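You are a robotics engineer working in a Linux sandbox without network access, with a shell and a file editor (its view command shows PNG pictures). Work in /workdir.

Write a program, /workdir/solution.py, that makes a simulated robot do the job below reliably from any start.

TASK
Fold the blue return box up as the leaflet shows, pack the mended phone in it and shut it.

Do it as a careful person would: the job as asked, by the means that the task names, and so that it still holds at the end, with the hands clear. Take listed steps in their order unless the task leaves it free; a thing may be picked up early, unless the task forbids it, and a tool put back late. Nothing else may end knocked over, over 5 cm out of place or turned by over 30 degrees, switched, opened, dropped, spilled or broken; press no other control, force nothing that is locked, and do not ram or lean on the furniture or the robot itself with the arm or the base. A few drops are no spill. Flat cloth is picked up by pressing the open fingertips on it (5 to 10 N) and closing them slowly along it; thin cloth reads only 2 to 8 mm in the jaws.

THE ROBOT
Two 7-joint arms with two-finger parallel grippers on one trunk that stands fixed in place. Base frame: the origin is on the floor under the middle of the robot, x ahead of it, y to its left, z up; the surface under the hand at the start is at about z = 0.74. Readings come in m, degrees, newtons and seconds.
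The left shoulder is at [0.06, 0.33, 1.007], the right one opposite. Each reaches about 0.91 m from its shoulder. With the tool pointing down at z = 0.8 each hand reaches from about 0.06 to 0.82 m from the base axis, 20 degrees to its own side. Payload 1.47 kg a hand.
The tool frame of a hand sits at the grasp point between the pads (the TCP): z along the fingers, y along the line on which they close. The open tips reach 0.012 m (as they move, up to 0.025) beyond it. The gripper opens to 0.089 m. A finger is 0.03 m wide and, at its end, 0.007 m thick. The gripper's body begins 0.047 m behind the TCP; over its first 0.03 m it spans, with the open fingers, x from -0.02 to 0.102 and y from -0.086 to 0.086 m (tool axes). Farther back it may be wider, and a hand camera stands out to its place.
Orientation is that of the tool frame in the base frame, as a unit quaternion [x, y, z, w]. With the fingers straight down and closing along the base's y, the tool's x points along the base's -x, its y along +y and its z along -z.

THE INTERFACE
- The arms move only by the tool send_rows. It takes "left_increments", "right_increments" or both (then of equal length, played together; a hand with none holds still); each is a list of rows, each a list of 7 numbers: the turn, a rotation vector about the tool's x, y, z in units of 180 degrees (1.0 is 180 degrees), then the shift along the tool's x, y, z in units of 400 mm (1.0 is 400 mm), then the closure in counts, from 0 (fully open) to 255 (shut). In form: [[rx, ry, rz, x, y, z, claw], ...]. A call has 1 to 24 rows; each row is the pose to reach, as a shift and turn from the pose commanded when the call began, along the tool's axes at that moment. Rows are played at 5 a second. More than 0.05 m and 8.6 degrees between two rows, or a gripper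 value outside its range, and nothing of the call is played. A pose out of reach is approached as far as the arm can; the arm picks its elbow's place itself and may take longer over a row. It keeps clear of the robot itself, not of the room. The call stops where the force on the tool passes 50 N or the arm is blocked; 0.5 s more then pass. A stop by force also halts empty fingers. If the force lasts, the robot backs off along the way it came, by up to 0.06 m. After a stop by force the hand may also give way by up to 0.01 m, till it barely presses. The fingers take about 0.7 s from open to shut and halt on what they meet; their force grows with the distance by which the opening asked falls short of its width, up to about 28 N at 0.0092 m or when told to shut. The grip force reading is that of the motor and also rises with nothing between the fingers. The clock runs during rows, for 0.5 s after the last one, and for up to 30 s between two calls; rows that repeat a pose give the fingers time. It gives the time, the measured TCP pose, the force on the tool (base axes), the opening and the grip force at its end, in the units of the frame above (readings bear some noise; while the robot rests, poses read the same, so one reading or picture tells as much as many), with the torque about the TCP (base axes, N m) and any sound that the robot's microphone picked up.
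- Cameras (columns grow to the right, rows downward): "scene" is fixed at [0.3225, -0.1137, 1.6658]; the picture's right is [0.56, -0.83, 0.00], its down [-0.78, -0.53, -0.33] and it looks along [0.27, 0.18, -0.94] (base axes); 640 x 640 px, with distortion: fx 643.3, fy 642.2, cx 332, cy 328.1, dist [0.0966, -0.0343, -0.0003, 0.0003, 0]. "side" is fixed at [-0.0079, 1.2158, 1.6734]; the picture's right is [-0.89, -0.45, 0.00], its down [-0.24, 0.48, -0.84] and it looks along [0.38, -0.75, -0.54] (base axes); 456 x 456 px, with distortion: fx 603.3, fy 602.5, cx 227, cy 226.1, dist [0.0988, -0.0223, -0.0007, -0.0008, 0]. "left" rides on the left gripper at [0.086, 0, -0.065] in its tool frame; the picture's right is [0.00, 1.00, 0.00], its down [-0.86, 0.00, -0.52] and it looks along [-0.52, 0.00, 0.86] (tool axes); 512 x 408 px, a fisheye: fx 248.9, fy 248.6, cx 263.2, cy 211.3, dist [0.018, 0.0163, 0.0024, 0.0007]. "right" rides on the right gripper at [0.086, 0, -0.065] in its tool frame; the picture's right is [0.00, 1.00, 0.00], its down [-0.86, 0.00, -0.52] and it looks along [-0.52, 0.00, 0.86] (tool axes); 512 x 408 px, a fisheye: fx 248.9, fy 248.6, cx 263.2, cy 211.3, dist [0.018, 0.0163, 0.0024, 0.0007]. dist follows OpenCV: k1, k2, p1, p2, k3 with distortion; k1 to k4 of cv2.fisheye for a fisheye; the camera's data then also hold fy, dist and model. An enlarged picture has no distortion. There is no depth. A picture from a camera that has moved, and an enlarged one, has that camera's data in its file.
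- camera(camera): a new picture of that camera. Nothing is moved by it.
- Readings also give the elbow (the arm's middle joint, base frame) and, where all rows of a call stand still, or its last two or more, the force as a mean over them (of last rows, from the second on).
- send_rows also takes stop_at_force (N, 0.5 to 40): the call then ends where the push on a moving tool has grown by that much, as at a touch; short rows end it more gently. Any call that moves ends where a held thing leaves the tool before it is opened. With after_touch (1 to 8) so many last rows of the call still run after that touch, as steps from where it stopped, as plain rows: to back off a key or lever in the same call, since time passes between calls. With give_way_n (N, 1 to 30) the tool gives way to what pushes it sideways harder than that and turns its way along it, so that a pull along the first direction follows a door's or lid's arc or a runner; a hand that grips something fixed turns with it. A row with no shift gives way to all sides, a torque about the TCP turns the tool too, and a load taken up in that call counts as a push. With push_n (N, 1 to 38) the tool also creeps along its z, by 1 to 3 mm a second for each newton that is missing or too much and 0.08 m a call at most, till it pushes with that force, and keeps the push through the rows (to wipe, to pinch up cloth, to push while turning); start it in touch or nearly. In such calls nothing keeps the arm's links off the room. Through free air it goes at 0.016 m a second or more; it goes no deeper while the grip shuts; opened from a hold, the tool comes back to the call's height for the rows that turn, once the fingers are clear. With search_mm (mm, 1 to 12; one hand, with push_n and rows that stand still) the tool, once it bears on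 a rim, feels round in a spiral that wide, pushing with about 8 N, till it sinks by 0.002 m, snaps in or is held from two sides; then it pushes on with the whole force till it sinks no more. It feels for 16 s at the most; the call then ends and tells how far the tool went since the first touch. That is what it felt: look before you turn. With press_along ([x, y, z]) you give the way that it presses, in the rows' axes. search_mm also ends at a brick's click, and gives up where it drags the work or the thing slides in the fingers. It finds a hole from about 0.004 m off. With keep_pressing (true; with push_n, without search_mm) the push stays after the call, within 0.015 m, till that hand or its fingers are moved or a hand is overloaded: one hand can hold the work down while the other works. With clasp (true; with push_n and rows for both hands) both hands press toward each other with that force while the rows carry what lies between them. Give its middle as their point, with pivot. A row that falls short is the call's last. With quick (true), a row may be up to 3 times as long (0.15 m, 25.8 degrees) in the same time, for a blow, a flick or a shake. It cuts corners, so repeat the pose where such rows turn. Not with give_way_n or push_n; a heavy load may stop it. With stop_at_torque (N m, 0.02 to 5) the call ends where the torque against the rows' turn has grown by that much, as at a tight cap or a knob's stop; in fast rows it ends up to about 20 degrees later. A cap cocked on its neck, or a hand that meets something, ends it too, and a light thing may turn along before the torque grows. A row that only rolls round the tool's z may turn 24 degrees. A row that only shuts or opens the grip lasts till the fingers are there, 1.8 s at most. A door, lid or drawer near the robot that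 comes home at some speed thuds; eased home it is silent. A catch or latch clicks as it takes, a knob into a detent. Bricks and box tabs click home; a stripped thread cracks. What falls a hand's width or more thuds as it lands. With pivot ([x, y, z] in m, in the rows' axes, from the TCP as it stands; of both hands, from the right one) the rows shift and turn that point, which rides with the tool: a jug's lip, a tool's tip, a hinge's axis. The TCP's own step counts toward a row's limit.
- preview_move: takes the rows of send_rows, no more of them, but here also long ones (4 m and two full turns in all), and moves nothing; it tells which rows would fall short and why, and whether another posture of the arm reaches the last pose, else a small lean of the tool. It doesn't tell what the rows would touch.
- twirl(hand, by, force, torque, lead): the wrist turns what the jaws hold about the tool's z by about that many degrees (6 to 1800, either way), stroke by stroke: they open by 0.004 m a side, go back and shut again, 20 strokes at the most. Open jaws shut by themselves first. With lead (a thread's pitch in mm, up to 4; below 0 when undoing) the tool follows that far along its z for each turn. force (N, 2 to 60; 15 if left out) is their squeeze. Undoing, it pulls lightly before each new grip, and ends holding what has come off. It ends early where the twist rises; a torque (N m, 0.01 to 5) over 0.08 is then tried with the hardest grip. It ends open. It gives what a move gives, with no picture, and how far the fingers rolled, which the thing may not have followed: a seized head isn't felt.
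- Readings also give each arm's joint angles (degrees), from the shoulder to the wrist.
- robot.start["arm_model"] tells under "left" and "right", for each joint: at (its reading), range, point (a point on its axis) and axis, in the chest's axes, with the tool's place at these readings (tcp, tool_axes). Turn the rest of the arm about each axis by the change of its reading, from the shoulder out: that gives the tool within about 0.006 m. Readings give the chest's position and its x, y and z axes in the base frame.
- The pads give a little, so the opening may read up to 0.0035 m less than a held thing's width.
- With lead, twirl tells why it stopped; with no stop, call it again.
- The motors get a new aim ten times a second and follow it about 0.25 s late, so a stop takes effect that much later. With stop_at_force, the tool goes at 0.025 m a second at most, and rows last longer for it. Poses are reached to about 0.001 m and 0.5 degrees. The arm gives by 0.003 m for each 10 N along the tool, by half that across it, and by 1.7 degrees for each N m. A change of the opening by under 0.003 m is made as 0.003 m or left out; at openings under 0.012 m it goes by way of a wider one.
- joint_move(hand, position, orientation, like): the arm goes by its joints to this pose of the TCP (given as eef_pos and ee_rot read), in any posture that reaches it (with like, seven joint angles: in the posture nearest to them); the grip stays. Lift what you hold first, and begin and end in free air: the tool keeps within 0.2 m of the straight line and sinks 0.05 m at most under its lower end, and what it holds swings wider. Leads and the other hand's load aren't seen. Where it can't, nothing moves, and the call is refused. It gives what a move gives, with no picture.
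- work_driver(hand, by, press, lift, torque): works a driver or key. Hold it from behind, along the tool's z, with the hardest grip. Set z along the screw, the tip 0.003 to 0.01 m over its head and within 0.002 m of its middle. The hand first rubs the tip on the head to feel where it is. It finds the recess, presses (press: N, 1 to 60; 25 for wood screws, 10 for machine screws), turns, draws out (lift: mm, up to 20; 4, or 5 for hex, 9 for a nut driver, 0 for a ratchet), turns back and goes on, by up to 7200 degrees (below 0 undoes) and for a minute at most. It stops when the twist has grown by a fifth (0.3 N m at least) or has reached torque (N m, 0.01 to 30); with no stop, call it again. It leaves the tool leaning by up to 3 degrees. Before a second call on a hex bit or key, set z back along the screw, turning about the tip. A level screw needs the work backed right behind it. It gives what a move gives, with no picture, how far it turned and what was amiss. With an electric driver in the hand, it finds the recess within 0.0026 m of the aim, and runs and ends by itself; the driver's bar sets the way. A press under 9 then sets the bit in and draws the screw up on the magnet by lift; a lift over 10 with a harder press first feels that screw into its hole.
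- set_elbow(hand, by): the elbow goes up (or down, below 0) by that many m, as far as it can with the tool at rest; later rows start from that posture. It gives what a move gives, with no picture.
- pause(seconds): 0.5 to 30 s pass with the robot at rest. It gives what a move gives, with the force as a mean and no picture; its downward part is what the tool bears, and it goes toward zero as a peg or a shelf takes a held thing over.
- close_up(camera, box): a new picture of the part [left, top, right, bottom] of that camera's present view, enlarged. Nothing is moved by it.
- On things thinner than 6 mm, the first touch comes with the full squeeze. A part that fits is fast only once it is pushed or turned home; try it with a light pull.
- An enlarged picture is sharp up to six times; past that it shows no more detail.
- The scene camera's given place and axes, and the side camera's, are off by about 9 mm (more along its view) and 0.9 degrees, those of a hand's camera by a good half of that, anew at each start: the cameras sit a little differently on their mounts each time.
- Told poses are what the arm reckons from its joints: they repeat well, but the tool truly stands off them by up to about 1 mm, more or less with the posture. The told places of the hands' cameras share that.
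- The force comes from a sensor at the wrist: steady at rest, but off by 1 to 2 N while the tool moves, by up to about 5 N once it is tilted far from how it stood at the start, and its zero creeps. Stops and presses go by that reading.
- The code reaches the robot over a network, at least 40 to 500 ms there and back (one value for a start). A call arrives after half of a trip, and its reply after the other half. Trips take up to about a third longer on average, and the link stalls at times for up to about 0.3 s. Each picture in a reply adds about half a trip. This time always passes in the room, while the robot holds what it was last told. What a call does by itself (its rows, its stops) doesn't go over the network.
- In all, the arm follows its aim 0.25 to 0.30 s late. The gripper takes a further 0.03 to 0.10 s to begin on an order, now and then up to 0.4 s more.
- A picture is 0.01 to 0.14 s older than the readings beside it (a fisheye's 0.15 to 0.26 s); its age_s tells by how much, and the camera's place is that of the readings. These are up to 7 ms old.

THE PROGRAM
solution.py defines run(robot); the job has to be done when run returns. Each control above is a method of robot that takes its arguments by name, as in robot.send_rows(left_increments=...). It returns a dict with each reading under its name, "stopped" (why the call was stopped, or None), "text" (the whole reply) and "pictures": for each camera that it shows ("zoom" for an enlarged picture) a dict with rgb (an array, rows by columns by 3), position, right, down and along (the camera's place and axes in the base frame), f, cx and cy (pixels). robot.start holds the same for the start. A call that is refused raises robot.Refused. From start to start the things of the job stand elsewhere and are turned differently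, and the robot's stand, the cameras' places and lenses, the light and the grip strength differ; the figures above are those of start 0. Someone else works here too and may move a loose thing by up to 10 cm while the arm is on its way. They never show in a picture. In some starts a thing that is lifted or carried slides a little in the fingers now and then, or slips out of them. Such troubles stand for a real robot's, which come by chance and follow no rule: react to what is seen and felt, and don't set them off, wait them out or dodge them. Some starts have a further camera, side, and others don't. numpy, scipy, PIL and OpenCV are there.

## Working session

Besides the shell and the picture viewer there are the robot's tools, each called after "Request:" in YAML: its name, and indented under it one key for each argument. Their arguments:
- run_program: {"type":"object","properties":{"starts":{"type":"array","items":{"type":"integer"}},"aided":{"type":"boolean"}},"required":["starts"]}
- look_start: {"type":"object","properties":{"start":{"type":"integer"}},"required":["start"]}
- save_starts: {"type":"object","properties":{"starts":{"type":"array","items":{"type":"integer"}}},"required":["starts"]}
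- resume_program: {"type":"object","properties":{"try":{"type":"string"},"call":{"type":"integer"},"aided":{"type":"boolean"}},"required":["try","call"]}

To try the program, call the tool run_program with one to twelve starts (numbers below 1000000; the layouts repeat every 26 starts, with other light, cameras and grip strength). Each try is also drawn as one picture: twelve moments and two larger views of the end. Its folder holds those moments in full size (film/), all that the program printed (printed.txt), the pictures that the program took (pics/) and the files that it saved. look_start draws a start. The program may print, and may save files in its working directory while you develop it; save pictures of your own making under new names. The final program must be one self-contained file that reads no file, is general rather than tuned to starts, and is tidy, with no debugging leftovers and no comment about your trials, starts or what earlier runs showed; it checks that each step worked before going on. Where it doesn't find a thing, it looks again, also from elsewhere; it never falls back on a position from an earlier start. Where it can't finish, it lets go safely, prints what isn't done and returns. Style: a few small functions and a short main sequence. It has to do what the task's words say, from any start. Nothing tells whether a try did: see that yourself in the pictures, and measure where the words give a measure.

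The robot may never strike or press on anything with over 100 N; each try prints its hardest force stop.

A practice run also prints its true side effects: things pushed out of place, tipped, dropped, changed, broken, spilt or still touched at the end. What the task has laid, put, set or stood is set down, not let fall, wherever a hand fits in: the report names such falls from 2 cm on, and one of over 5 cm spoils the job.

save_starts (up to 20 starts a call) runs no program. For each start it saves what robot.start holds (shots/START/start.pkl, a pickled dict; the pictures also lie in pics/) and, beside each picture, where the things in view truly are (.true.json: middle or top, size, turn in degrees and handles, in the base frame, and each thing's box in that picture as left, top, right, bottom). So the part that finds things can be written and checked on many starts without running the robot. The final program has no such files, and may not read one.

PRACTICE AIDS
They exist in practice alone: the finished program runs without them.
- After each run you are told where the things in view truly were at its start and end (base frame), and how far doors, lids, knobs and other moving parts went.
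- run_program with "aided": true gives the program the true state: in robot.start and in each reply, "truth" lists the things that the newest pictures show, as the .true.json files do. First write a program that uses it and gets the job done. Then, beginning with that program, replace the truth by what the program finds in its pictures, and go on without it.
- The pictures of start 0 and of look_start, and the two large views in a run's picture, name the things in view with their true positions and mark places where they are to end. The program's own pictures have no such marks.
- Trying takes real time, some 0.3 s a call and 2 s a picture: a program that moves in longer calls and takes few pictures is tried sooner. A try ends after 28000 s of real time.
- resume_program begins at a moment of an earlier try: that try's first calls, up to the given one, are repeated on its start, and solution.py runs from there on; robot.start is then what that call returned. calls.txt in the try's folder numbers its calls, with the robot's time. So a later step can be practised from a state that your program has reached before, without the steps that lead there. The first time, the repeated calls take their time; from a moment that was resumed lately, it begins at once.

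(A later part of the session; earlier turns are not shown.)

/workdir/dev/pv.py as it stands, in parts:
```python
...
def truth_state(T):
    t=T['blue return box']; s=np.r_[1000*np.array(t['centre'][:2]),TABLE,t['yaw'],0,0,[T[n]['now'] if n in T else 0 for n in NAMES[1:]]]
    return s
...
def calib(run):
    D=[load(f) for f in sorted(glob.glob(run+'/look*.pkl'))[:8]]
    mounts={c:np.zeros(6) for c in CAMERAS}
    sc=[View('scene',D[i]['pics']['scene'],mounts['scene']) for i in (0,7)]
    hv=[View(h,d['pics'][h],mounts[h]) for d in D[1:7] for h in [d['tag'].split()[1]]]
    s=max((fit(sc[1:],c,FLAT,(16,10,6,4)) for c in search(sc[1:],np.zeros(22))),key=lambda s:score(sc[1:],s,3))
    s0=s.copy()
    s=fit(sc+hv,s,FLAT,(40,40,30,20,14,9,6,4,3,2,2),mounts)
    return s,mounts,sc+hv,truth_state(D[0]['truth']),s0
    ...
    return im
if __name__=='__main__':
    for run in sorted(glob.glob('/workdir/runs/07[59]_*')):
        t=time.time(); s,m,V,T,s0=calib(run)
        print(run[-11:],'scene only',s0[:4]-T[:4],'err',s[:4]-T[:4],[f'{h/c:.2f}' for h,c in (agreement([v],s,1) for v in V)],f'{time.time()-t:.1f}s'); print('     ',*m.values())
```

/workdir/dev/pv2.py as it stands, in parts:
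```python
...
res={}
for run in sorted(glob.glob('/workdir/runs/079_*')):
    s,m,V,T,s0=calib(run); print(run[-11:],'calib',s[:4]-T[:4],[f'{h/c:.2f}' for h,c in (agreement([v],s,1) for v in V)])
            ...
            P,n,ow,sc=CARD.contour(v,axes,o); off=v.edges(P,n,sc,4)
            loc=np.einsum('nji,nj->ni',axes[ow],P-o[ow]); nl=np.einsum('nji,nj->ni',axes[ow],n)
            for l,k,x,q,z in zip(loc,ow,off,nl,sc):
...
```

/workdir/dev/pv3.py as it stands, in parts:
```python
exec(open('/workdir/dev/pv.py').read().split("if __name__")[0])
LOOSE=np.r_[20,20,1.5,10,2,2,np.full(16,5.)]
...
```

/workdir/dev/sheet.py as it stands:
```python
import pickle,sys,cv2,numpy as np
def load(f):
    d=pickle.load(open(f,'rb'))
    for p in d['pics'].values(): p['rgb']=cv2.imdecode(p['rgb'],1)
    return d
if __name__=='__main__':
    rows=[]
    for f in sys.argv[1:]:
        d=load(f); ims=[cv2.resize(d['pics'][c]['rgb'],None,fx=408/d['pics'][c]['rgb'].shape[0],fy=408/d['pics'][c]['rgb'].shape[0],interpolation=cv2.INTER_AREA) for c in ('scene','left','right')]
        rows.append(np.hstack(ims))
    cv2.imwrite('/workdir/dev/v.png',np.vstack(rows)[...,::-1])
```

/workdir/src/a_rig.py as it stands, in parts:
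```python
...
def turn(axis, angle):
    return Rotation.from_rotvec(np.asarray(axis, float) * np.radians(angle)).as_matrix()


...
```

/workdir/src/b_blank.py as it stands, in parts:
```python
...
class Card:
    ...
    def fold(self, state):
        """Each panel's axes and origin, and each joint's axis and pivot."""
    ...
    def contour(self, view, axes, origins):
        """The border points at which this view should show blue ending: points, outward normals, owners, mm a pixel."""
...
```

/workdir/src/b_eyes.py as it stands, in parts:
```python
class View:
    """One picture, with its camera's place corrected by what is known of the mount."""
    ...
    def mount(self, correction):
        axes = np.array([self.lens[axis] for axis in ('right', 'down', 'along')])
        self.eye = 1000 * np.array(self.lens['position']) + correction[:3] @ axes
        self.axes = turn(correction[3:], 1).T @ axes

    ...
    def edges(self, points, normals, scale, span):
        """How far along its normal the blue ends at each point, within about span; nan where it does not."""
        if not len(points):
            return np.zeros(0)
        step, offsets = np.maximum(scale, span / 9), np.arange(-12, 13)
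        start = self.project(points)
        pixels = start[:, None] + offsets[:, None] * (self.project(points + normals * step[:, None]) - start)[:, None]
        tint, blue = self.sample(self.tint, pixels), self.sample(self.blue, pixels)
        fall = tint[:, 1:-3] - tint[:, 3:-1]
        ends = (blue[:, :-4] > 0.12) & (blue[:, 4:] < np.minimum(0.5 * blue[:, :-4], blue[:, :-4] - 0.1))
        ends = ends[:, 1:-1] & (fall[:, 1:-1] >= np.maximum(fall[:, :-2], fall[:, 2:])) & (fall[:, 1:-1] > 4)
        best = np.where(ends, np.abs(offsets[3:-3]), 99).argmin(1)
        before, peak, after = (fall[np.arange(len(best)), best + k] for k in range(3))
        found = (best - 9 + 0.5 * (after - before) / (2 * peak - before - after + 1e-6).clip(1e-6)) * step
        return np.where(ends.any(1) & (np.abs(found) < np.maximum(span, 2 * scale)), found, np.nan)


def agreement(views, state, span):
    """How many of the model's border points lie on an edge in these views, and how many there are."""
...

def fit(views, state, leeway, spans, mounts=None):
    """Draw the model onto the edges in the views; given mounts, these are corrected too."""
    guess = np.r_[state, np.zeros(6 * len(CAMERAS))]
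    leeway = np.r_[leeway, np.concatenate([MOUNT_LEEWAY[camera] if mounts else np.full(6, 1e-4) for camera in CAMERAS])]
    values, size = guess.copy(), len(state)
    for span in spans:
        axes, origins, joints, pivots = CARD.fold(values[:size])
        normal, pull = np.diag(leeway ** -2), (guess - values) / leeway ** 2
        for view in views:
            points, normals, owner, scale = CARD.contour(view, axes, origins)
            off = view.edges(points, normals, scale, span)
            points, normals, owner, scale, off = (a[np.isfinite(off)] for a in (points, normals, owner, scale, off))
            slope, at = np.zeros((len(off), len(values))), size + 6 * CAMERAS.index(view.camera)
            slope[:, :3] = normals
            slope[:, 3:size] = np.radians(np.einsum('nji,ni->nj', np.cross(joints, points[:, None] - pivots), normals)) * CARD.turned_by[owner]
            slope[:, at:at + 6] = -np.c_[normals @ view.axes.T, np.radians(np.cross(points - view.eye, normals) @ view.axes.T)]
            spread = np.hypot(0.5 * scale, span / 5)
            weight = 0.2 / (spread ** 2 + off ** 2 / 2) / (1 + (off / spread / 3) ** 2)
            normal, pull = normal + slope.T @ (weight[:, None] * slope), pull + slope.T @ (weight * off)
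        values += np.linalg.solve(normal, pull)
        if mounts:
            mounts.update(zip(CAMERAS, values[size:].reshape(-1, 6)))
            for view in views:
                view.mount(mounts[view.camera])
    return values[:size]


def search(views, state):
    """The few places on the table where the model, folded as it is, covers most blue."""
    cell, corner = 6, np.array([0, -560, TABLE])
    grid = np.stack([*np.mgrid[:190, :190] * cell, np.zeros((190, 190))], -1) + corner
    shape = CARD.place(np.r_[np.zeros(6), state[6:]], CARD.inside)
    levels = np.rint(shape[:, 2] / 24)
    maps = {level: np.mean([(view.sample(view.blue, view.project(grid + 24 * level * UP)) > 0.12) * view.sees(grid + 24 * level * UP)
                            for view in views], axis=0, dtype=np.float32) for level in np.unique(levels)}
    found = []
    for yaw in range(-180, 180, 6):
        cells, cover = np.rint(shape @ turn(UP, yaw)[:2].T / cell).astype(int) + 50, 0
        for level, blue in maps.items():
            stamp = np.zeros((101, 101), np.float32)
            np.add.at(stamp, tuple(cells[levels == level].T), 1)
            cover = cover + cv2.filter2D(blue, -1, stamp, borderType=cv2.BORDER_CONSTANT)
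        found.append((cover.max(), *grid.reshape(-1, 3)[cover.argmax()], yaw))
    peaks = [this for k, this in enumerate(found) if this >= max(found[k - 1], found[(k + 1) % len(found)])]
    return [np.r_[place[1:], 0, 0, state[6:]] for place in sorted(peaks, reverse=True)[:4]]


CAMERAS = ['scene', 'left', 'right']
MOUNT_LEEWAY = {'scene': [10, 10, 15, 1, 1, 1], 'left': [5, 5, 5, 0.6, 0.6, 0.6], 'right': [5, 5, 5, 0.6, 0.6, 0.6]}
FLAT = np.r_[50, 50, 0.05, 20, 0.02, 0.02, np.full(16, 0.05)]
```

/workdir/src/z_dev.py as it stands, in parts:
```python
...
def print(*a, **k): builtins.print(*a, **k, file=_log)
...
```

View /workdir/dev/v.png

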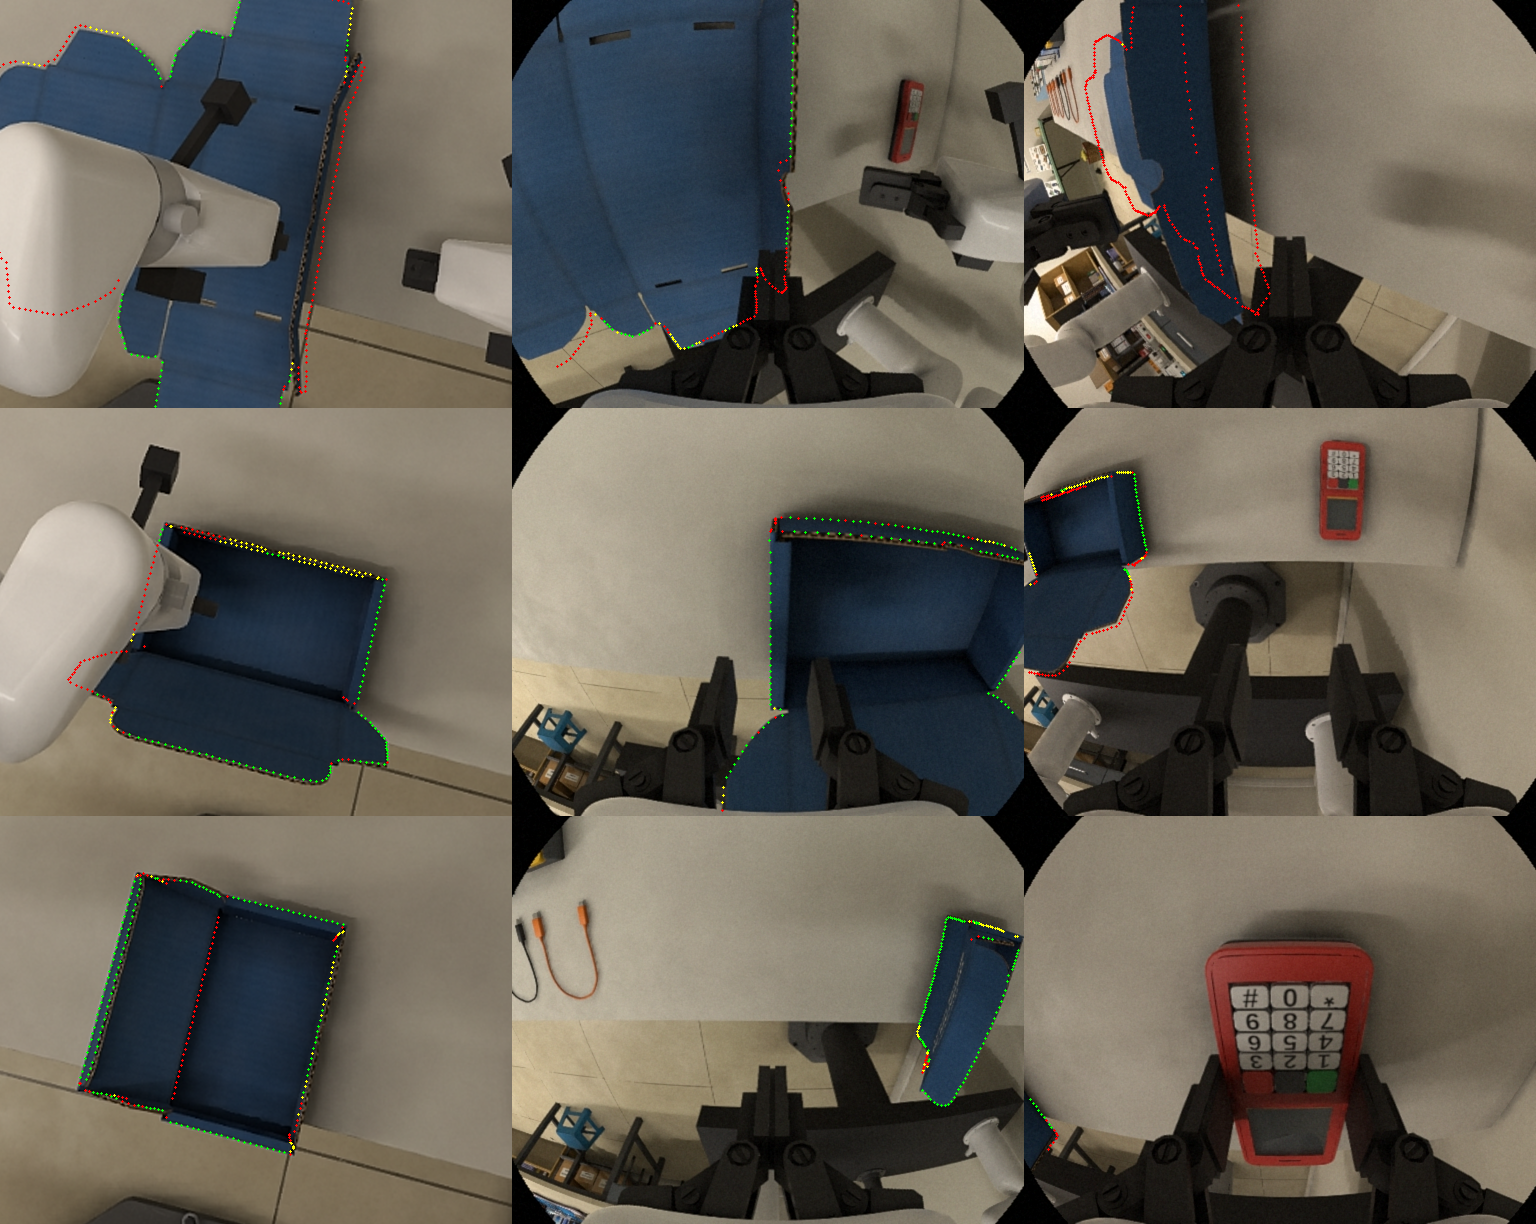

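```bash
cd /workdir; python3 - <<'E'
p='src/b_eyes.py'; s=open(p).read()
a=s.index('def fit('); b=s.index('def search(')
s=s[:a]+'''def equations(views, state, span):
    """The normal equations that draw the model onto the edges, for a change of the state and of the mounts."""
    axes, origins, joints, pivots = CARD.fold(state)
    normal = pull = 0
    for view in views:
        points, normals, owner, scale = CARD.contour(view, axes, origins)
        off = view.edges(points, normals, scale, span)
        points, normals, owner, scale, off = (a[np.isfinite(off)] for a in (points, normals, owner, scale, off))
        mounts = np.zeros((len(off), len(CAMERAS), 7))
        mounts[:, CAMERAS.index(view.camera)] = np.c_[-normals @ view.axes.T, np.radians(np.cross(normals, points - view.eye)) @ view.axes.T, scale]
        turns = np.radians(np.einsum('nji,ni->nj', np.cross(joints, points[:, None] - pivots), normals)) * CARD.turned_by[owner]
        slope = np.c_[normals, turns, mounts.reshape(len(off), 7 * len(CAMERAS))]
        spread = np.hypot(0.5 * scale, span / 5)
        weight = 0.2 / (spread ** 2 + off ** 2 / 2) / (1 + (off / spread / 3) ** 2)
        normal, pull = normal + slope.T @ (weight[:, None] * slope), pull + slope.T @ (weight * off)
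    return normal, pull


def fit(views, state, leeway, spans, mounts=None):
    """Fit the model to the views, looking for edges within each span in turn; given mounts, these are corrected too."""
    guess, size = np.r_[state, np.zeros(7 * len(CAMERAS))], len(state)
    leeway = np.r_[leeway, np.concatenate([MOUNT_LEEWAY[camera] if mounts else np.full(7, 1e-4) for camera in CAMERAS])]
    values = guess.copy()
    for span in spans:
        normal, pull = equations(views, values[:size], span)
        values += np.linalg.solve(normal + np.diag(leeway ** -2), pull + (guess - values) / leeway ** 2)
        if mounts:
            mounts.update(zip(CAMERAS, values[size:].reshape(-1, 7)))
            for view in views:
                view.mount(mounts[view.camera])
    return values[:size]


'''+s[b:]
s=s.replace("self.axes = turn(correction[3:], 1).T @ axes","self.axes, self.bleed = turn(correction[3:6], 1).T @ axes, correction[6]")
s=s.replace(".clip(1e-6)) * step\n",".clip(1e-6)) * step - self.bleed * scale\n")
s=s.replace("[10, 10, 15, 1, 1, 1]","[10, 10, 15, 1, 1, 1, 0.3]").replace("0.6, 0.6, 0.6]","0.6, 0.6, 0.6, 0.3]")
open(p,'w').write(s)
E
sed -i 's/np.zeros(6) for c in CAMERAS/np.zeros(7) for c in CAMERAS/' dev/pv.py
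cat > dev/pv4.py <<'E'
exec(open('/workdir/dev/pv.py').read().split("if __name__")[0])
np.set_printoptions(precision=2)
TIGHT=np.r_[.4,.4,.3,.3,.3,.3,np.full(16,1.)]; res={}
for run in sorted(glob.glob('/workdir/runs/079_*')):
    s,m,V,T,s0=calib(run); print(run[-11:],s[:4]-T[:4],[f'{h/c:.2f}' for h,c in (agreement([v],s,1) for v in V)]); m0=dict(m)
    L=[]
    for f in sorted(glob.glob(run+'/look*.pkl')):
        d=load(f); T=truth_state(d['truth'])
        if d['truth']['blue return box']['tilt']>0: continue
        L.append([[View(c,d['pics'][c],m[c]) for c in CAMERAS],T,T.copy()])
    ml=np.concatenate([MOUNT_LEEWAY[c] for c in CAMERAS]); mv=np.concatenate([m[c] for c in CAMERAS])
    for span in (6,4,3,2,2,2):
        A=np.diag(ml**-2.); b=-mv/ml**2; back=[]
        for V,T,s in L:
            N,p=equations(V,s,span); H=np.linalg.inv(N[:22,:22]+np.diag(TIGHT**-2)); g=p[:22]+(T-s)/TIGHT**2
            A+=N[22:,22:]-N[22:,:22]@H@N[:22,22:]; b+=p[22:]-N[22:,:22]@H@g; back.append((H,g,N[:22,22:]))
        dm=np.linalg.solve(A,b); mv+=dm
        for (V,T,s),(H,g,B) in zip(L,back):
            s+=H@(g-B@dm)
            for v,x in zip(V,mv.reshape(3,7)): v.mount(x)
    for c,x in zip(CAMERAS,mv.reshape(3,7)): print('   ',c.ljust(5),x,'flat-all',m0[c]-x)
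    pickle.dump(dict(zip(CAMERAS,mv.reshape(3,7))),open(run+'/mounts.pk','wb'))
    for V,T,s in L:
        axes,o,_,_=CARD.fold(s)
        for v in V[1:]:
            P,n,ow,sc=CARD.contour(v,axes,o); off=v.edges(P,n,sc,4)
            loc=np.einsum('nji,nj->ni',axes[ow],P-o[ow]); nl=np.einsum('nji,nj->ni',axes[ow],n)
            for l,k,x,q,z in zip(loc,ow,off,nl,sc):
                i=np.argmin(np.abs(CARD.border-l[:2]).sum(1)+99*(CARD.owner!=k)); w=CARD.outward[i]*[np.sign(l[0]),1]
                if z<1.3 and np.isfinite(x): res.setdefault((NAMES[k].replace('left ','').replace('right ',''),round(np.degrees(np.arctan2(w[1],w[0]))),('in' if l[2]>0 else 'out')+('g' if abs(q[2])>.7 else '')),[]).append(x)
print('; '.join(f'{k[0]} {k[1]} {k[2]} {np.median(v):+.1f}({len(v)})' for k,v in sorted(res.items()) if len(v)>60 and abs(np.median(v))>.4))
E
python3 dev/pv4.py
```

```text
079_start18 [-0.5  -1.   -0.   -1.17] ['0.94', '0.94', '0.86', '0.91', '0.83', '0.82', '0.83', '0.83']
    scene [ -3.05  -2.5  -23.85   0.23   0.72  -0.25  -0.1 ] flat-all [-7.92  1.33 -1.31  0.09  0.52  0.75  0.14]
    left  [ 3.62 -1.69 -3.15 -0.81 -0.07 -0.14 -0.62] flat-all [ 1.16  1.44 -3.46  0.11 -0.34  0.8   0.52]
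    right [ 0.46  2.37 -2.32  0.58 -0.24  0.32 -0.44] flat-all [ 1.23  1.02 -0.9  -0.15 -0.48  0.69  0.43]
/079_start2 [-1.24  0.34  0.01  0.89] ['0.85', '0.85', '0.90', '0.85', '0.85', '0.89', '0.87', '0.87']
    scene [-5.53  4.4  -4.01 -0.97  0.24  0.2  -0.16] flat-all [ 3.77  3.7  -2.62  0.22 -0.19 -0.45  0.17]
    left  [ 2.8  -0.96  0.04 -0.21  0.09  0.29 -0.4 ] flat-all [-1.18  1.72 -1.17  0.15  0.38 -0.4   0.33]
    right [-2.23 -3.84  4.63  0.18 -0.6  -0.23 -0.44] flat-all [-1.92  1.96 -1.88  0.19  0.32 -0.37  0.42]
079_start22 [ 0.54  0.45  0.   -0.19] ['0.77', '0.78', '0.81', '0.85', '0.80', '0.71', '0.78', '0.78']
    scene [-0.59 -3.09  5.13  0.09  0.57 -0.27 -0.14] flat-all [ 6.49  5.05 -1.48  0.26 -0.34  0.45  0.16]
    left  [ 1.76 -1.08 -2.23 -0.23  0.21 -0.66 -0.4 ] flat-all [ 0.04  0.3  -1.37  0.12 -0.15  0.29  0.36]
    right [ 0.8   5.3  12.29 -0.29 -0.05  0.18 -0.47] flat-all [-0.01  0.49 -1.99 -0.01 -0.26  0.39  0.44]
/079_start5 [-0.62 -0.82 -0.    0.3 ] ['0.91', '0.92', '0.89', '0.82', '0.82', '0.88', '0.90', '0.80']
    scene [  5.38  -2.71 -16.31   0.73   0.5   -0.15  -0.1 ] flat-all [ 0.41  1.3  -1.38  0.09 -0.08 -0.62  0.1 ]
    left  [-1.85 -0.7  -4.72 -0.42  0.38  0.08 -0.41] flat-all [-0.01  1.09 -0.74  0.07  0.3  -0.52  0.34]
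    right [ 7.75 -2.87  5.66 -0.48  0.21  0.35 -0.52] flat-all [-1.38  1.97 -1.41  0.21  0.31 -0.55  0.5 ]
back ear -90 outg +0.8(95); back ear -45 in -0.5(62); back ear 87 in +0.4(581); back ear 87 ing +0.5(163); back wall 90 in +1.2(98); floor -90 in +1.2(209); front ear -61 in -0.4(197); front wall 0 out +0.4(119); lid 0 ing +1.0(164); lid wing -180 out +0.9(73); lid wing -43 in +0.7(580); lid wing -43 ing +0.5(210); lid wing 0 in -0.5(643); lid wing 71 in -0.4(602); lid wing 180 outg +0.4(81); outer wall -90 in +0.5(390); outer wall 0 in +0.5(303); outer wall 0 ing +0.5(96); outer wall 90 ing +0.8(155); tuck flap 19 in -0.5(118); tuck flap 49 in -0.8(141); tuck flap 49 out -0.9(64); tuck flap 77 in -0.7(170); wall top -180 out +3.1(325)
```

```bash
cd /workdir; cat > dev/pv5.py <<'E'
import pickle,glob,sys
for run in sys.argv[1:]:
    last={}
    for f in sorted(glob.glob(f'/workdir/runs/{run}/look*.pkl')):
        d=pickle.load(open(f,'rb')); T=d['truth']; b=T['blue return box']
        A={''.join(w[0] for w in k.split()):t['now'] for k,t in T.items() if 'now' in t}
        ch={k:v for k,v in A.items() if abs(v-last.get(k,0))>4}; last.update(ch)
        if any(abs(v)>4 for v in A.values()): print(f[-6:-4],d['tag'].split('<')[0][4:],f"({b['centre'][0]*1000:.0f},{b['centre'][1]*1000:.0f},{b['yaw']:.0f},t{b['tilt']})",' '.join(f'{k}={v:.0f}' for k,v in ch.items()),end=' | ')
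    print('\n')
E
python3 dev/pv5.py 079_start22 079_start5
```

```text
16 raise_front (501,7,2,t11) bw=10 | 17 set_wall (500,10,3,t5) fw=67 | 18 set_wall (497,15,2,t14) fw=88 lfe=-13 rfe=-13 | 19 raise_back (497,15,2,t14)  | 20 raise_back (497,14,2,t0)  | 21 set_wall (498,13,2,t0) l=9 bw=80 | 22 set_wall (497,11,2,t0) l=-20 | 23 turn_box (497,11,2,t0)  | 24 fold_sides (502,63,90,t0) bw=73 | 25 fold_side (505,64,90,t0) bw=90 | 26 fold_side (506,65,90,t0) lbe=85 lfe=82 | 27 fold_side (507,66,90,t0) low=12 lwt=8 liw=21 | 28 fold_sides (505,64,90,t0) lbe=90 low=89 lwt=90 liw=89 lfe=90 | 29 fold_side (507,67,90,t0)  | 30 fold_side (506,68,90,t0) rbe=80 rfe=87 | 31 fold_side (506,67,90,t0) row=7 rwt=10 riw=21 | 32 fold_lid_parts (506,66,90,t0) rbe=90 row=89 rwt=82 riw=97 | 33 fold_lid_parts (507,65,90,t0) rlw=84 | 34 fold_lid_parts (509,65,89,t0) llw=87 | 35 pack_phone (511,67,89,t0) l=-38 tf=52 | 36 pack_phone (501,3,0,t0)  | 37 e take_phone (501,3,0,t0)  | 38 e take_phone (501,3,0,t0)  | 39 pack_phone (501,3,0,t0)  | 40  (501,3,0,t0)  | 41  (502,4,-1,t0) l=4 | 42 run (501,6,-2,t0) l=91 tf=88 rlw=89 | 

17 raise_front (366,5,-2,t10) bw=10 | 18 set_wall (364,8,-2,t3) fw=70 | 19 set_wall (363,13,-2,t13) fw=91 rfe=-26 lfe=-26 | 20 raise_back (363,13,-2,t13)  | 21 raise_back (363,11,-2,t0)  | 22 set_wall (363,11,-2,t0) l=10 bw=81 fw=86 | 23 set_wall (362,10,-2,t0) l=-22 | 24 turn_box (362,10,-2,t0)  | 25 fold_sides (431,67,90,t0) bw=75 | 26 fold_side (430,68,90,t0) bw=90 | 27 fold_side (430,69,90,t0) lbe=84 lfe=80 | 28 fold_side (430,70,90,t0) low=12 lwt=8 liw=20 | 29 fold_sides (430,69,90,t0) lbe=90 low=89 lwt=90 liw=90 lfe=90 | 30 fold_side (431,71,90,t0)  | 31 fold_side (431,71,90,t0) rbe=85 rfe=83 | 32 fold_side (431,70,90,t0) row=8 rwt=11 riw=18 | 33 fold_lid_parts (430,72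,90,t0) rbe=90 row=89 rwt=90 rfe=90 riw=89 | 34 fold_lid_parts (428,71,90,t0) rlw=87 | 35 fold_lid_parts (427,72,90,t0) llw=88 | 36 pack_phone (428,74,90,t0) l=-37 tf=54 | 37 pack_phone (429,-1,0,t0)  | 38 e take_phone (429,-1,0,t0)  | 39 e take_phone (429,-1,0,t0)  | 40 pack_phone (429,-1,0,t0)  | 41  (429,-1,0,t0)  | 42  (431,-1,0,t0) l=4 tf=41 | 43 run (431,1,-1,t0) l=91 tf=88 | 
```

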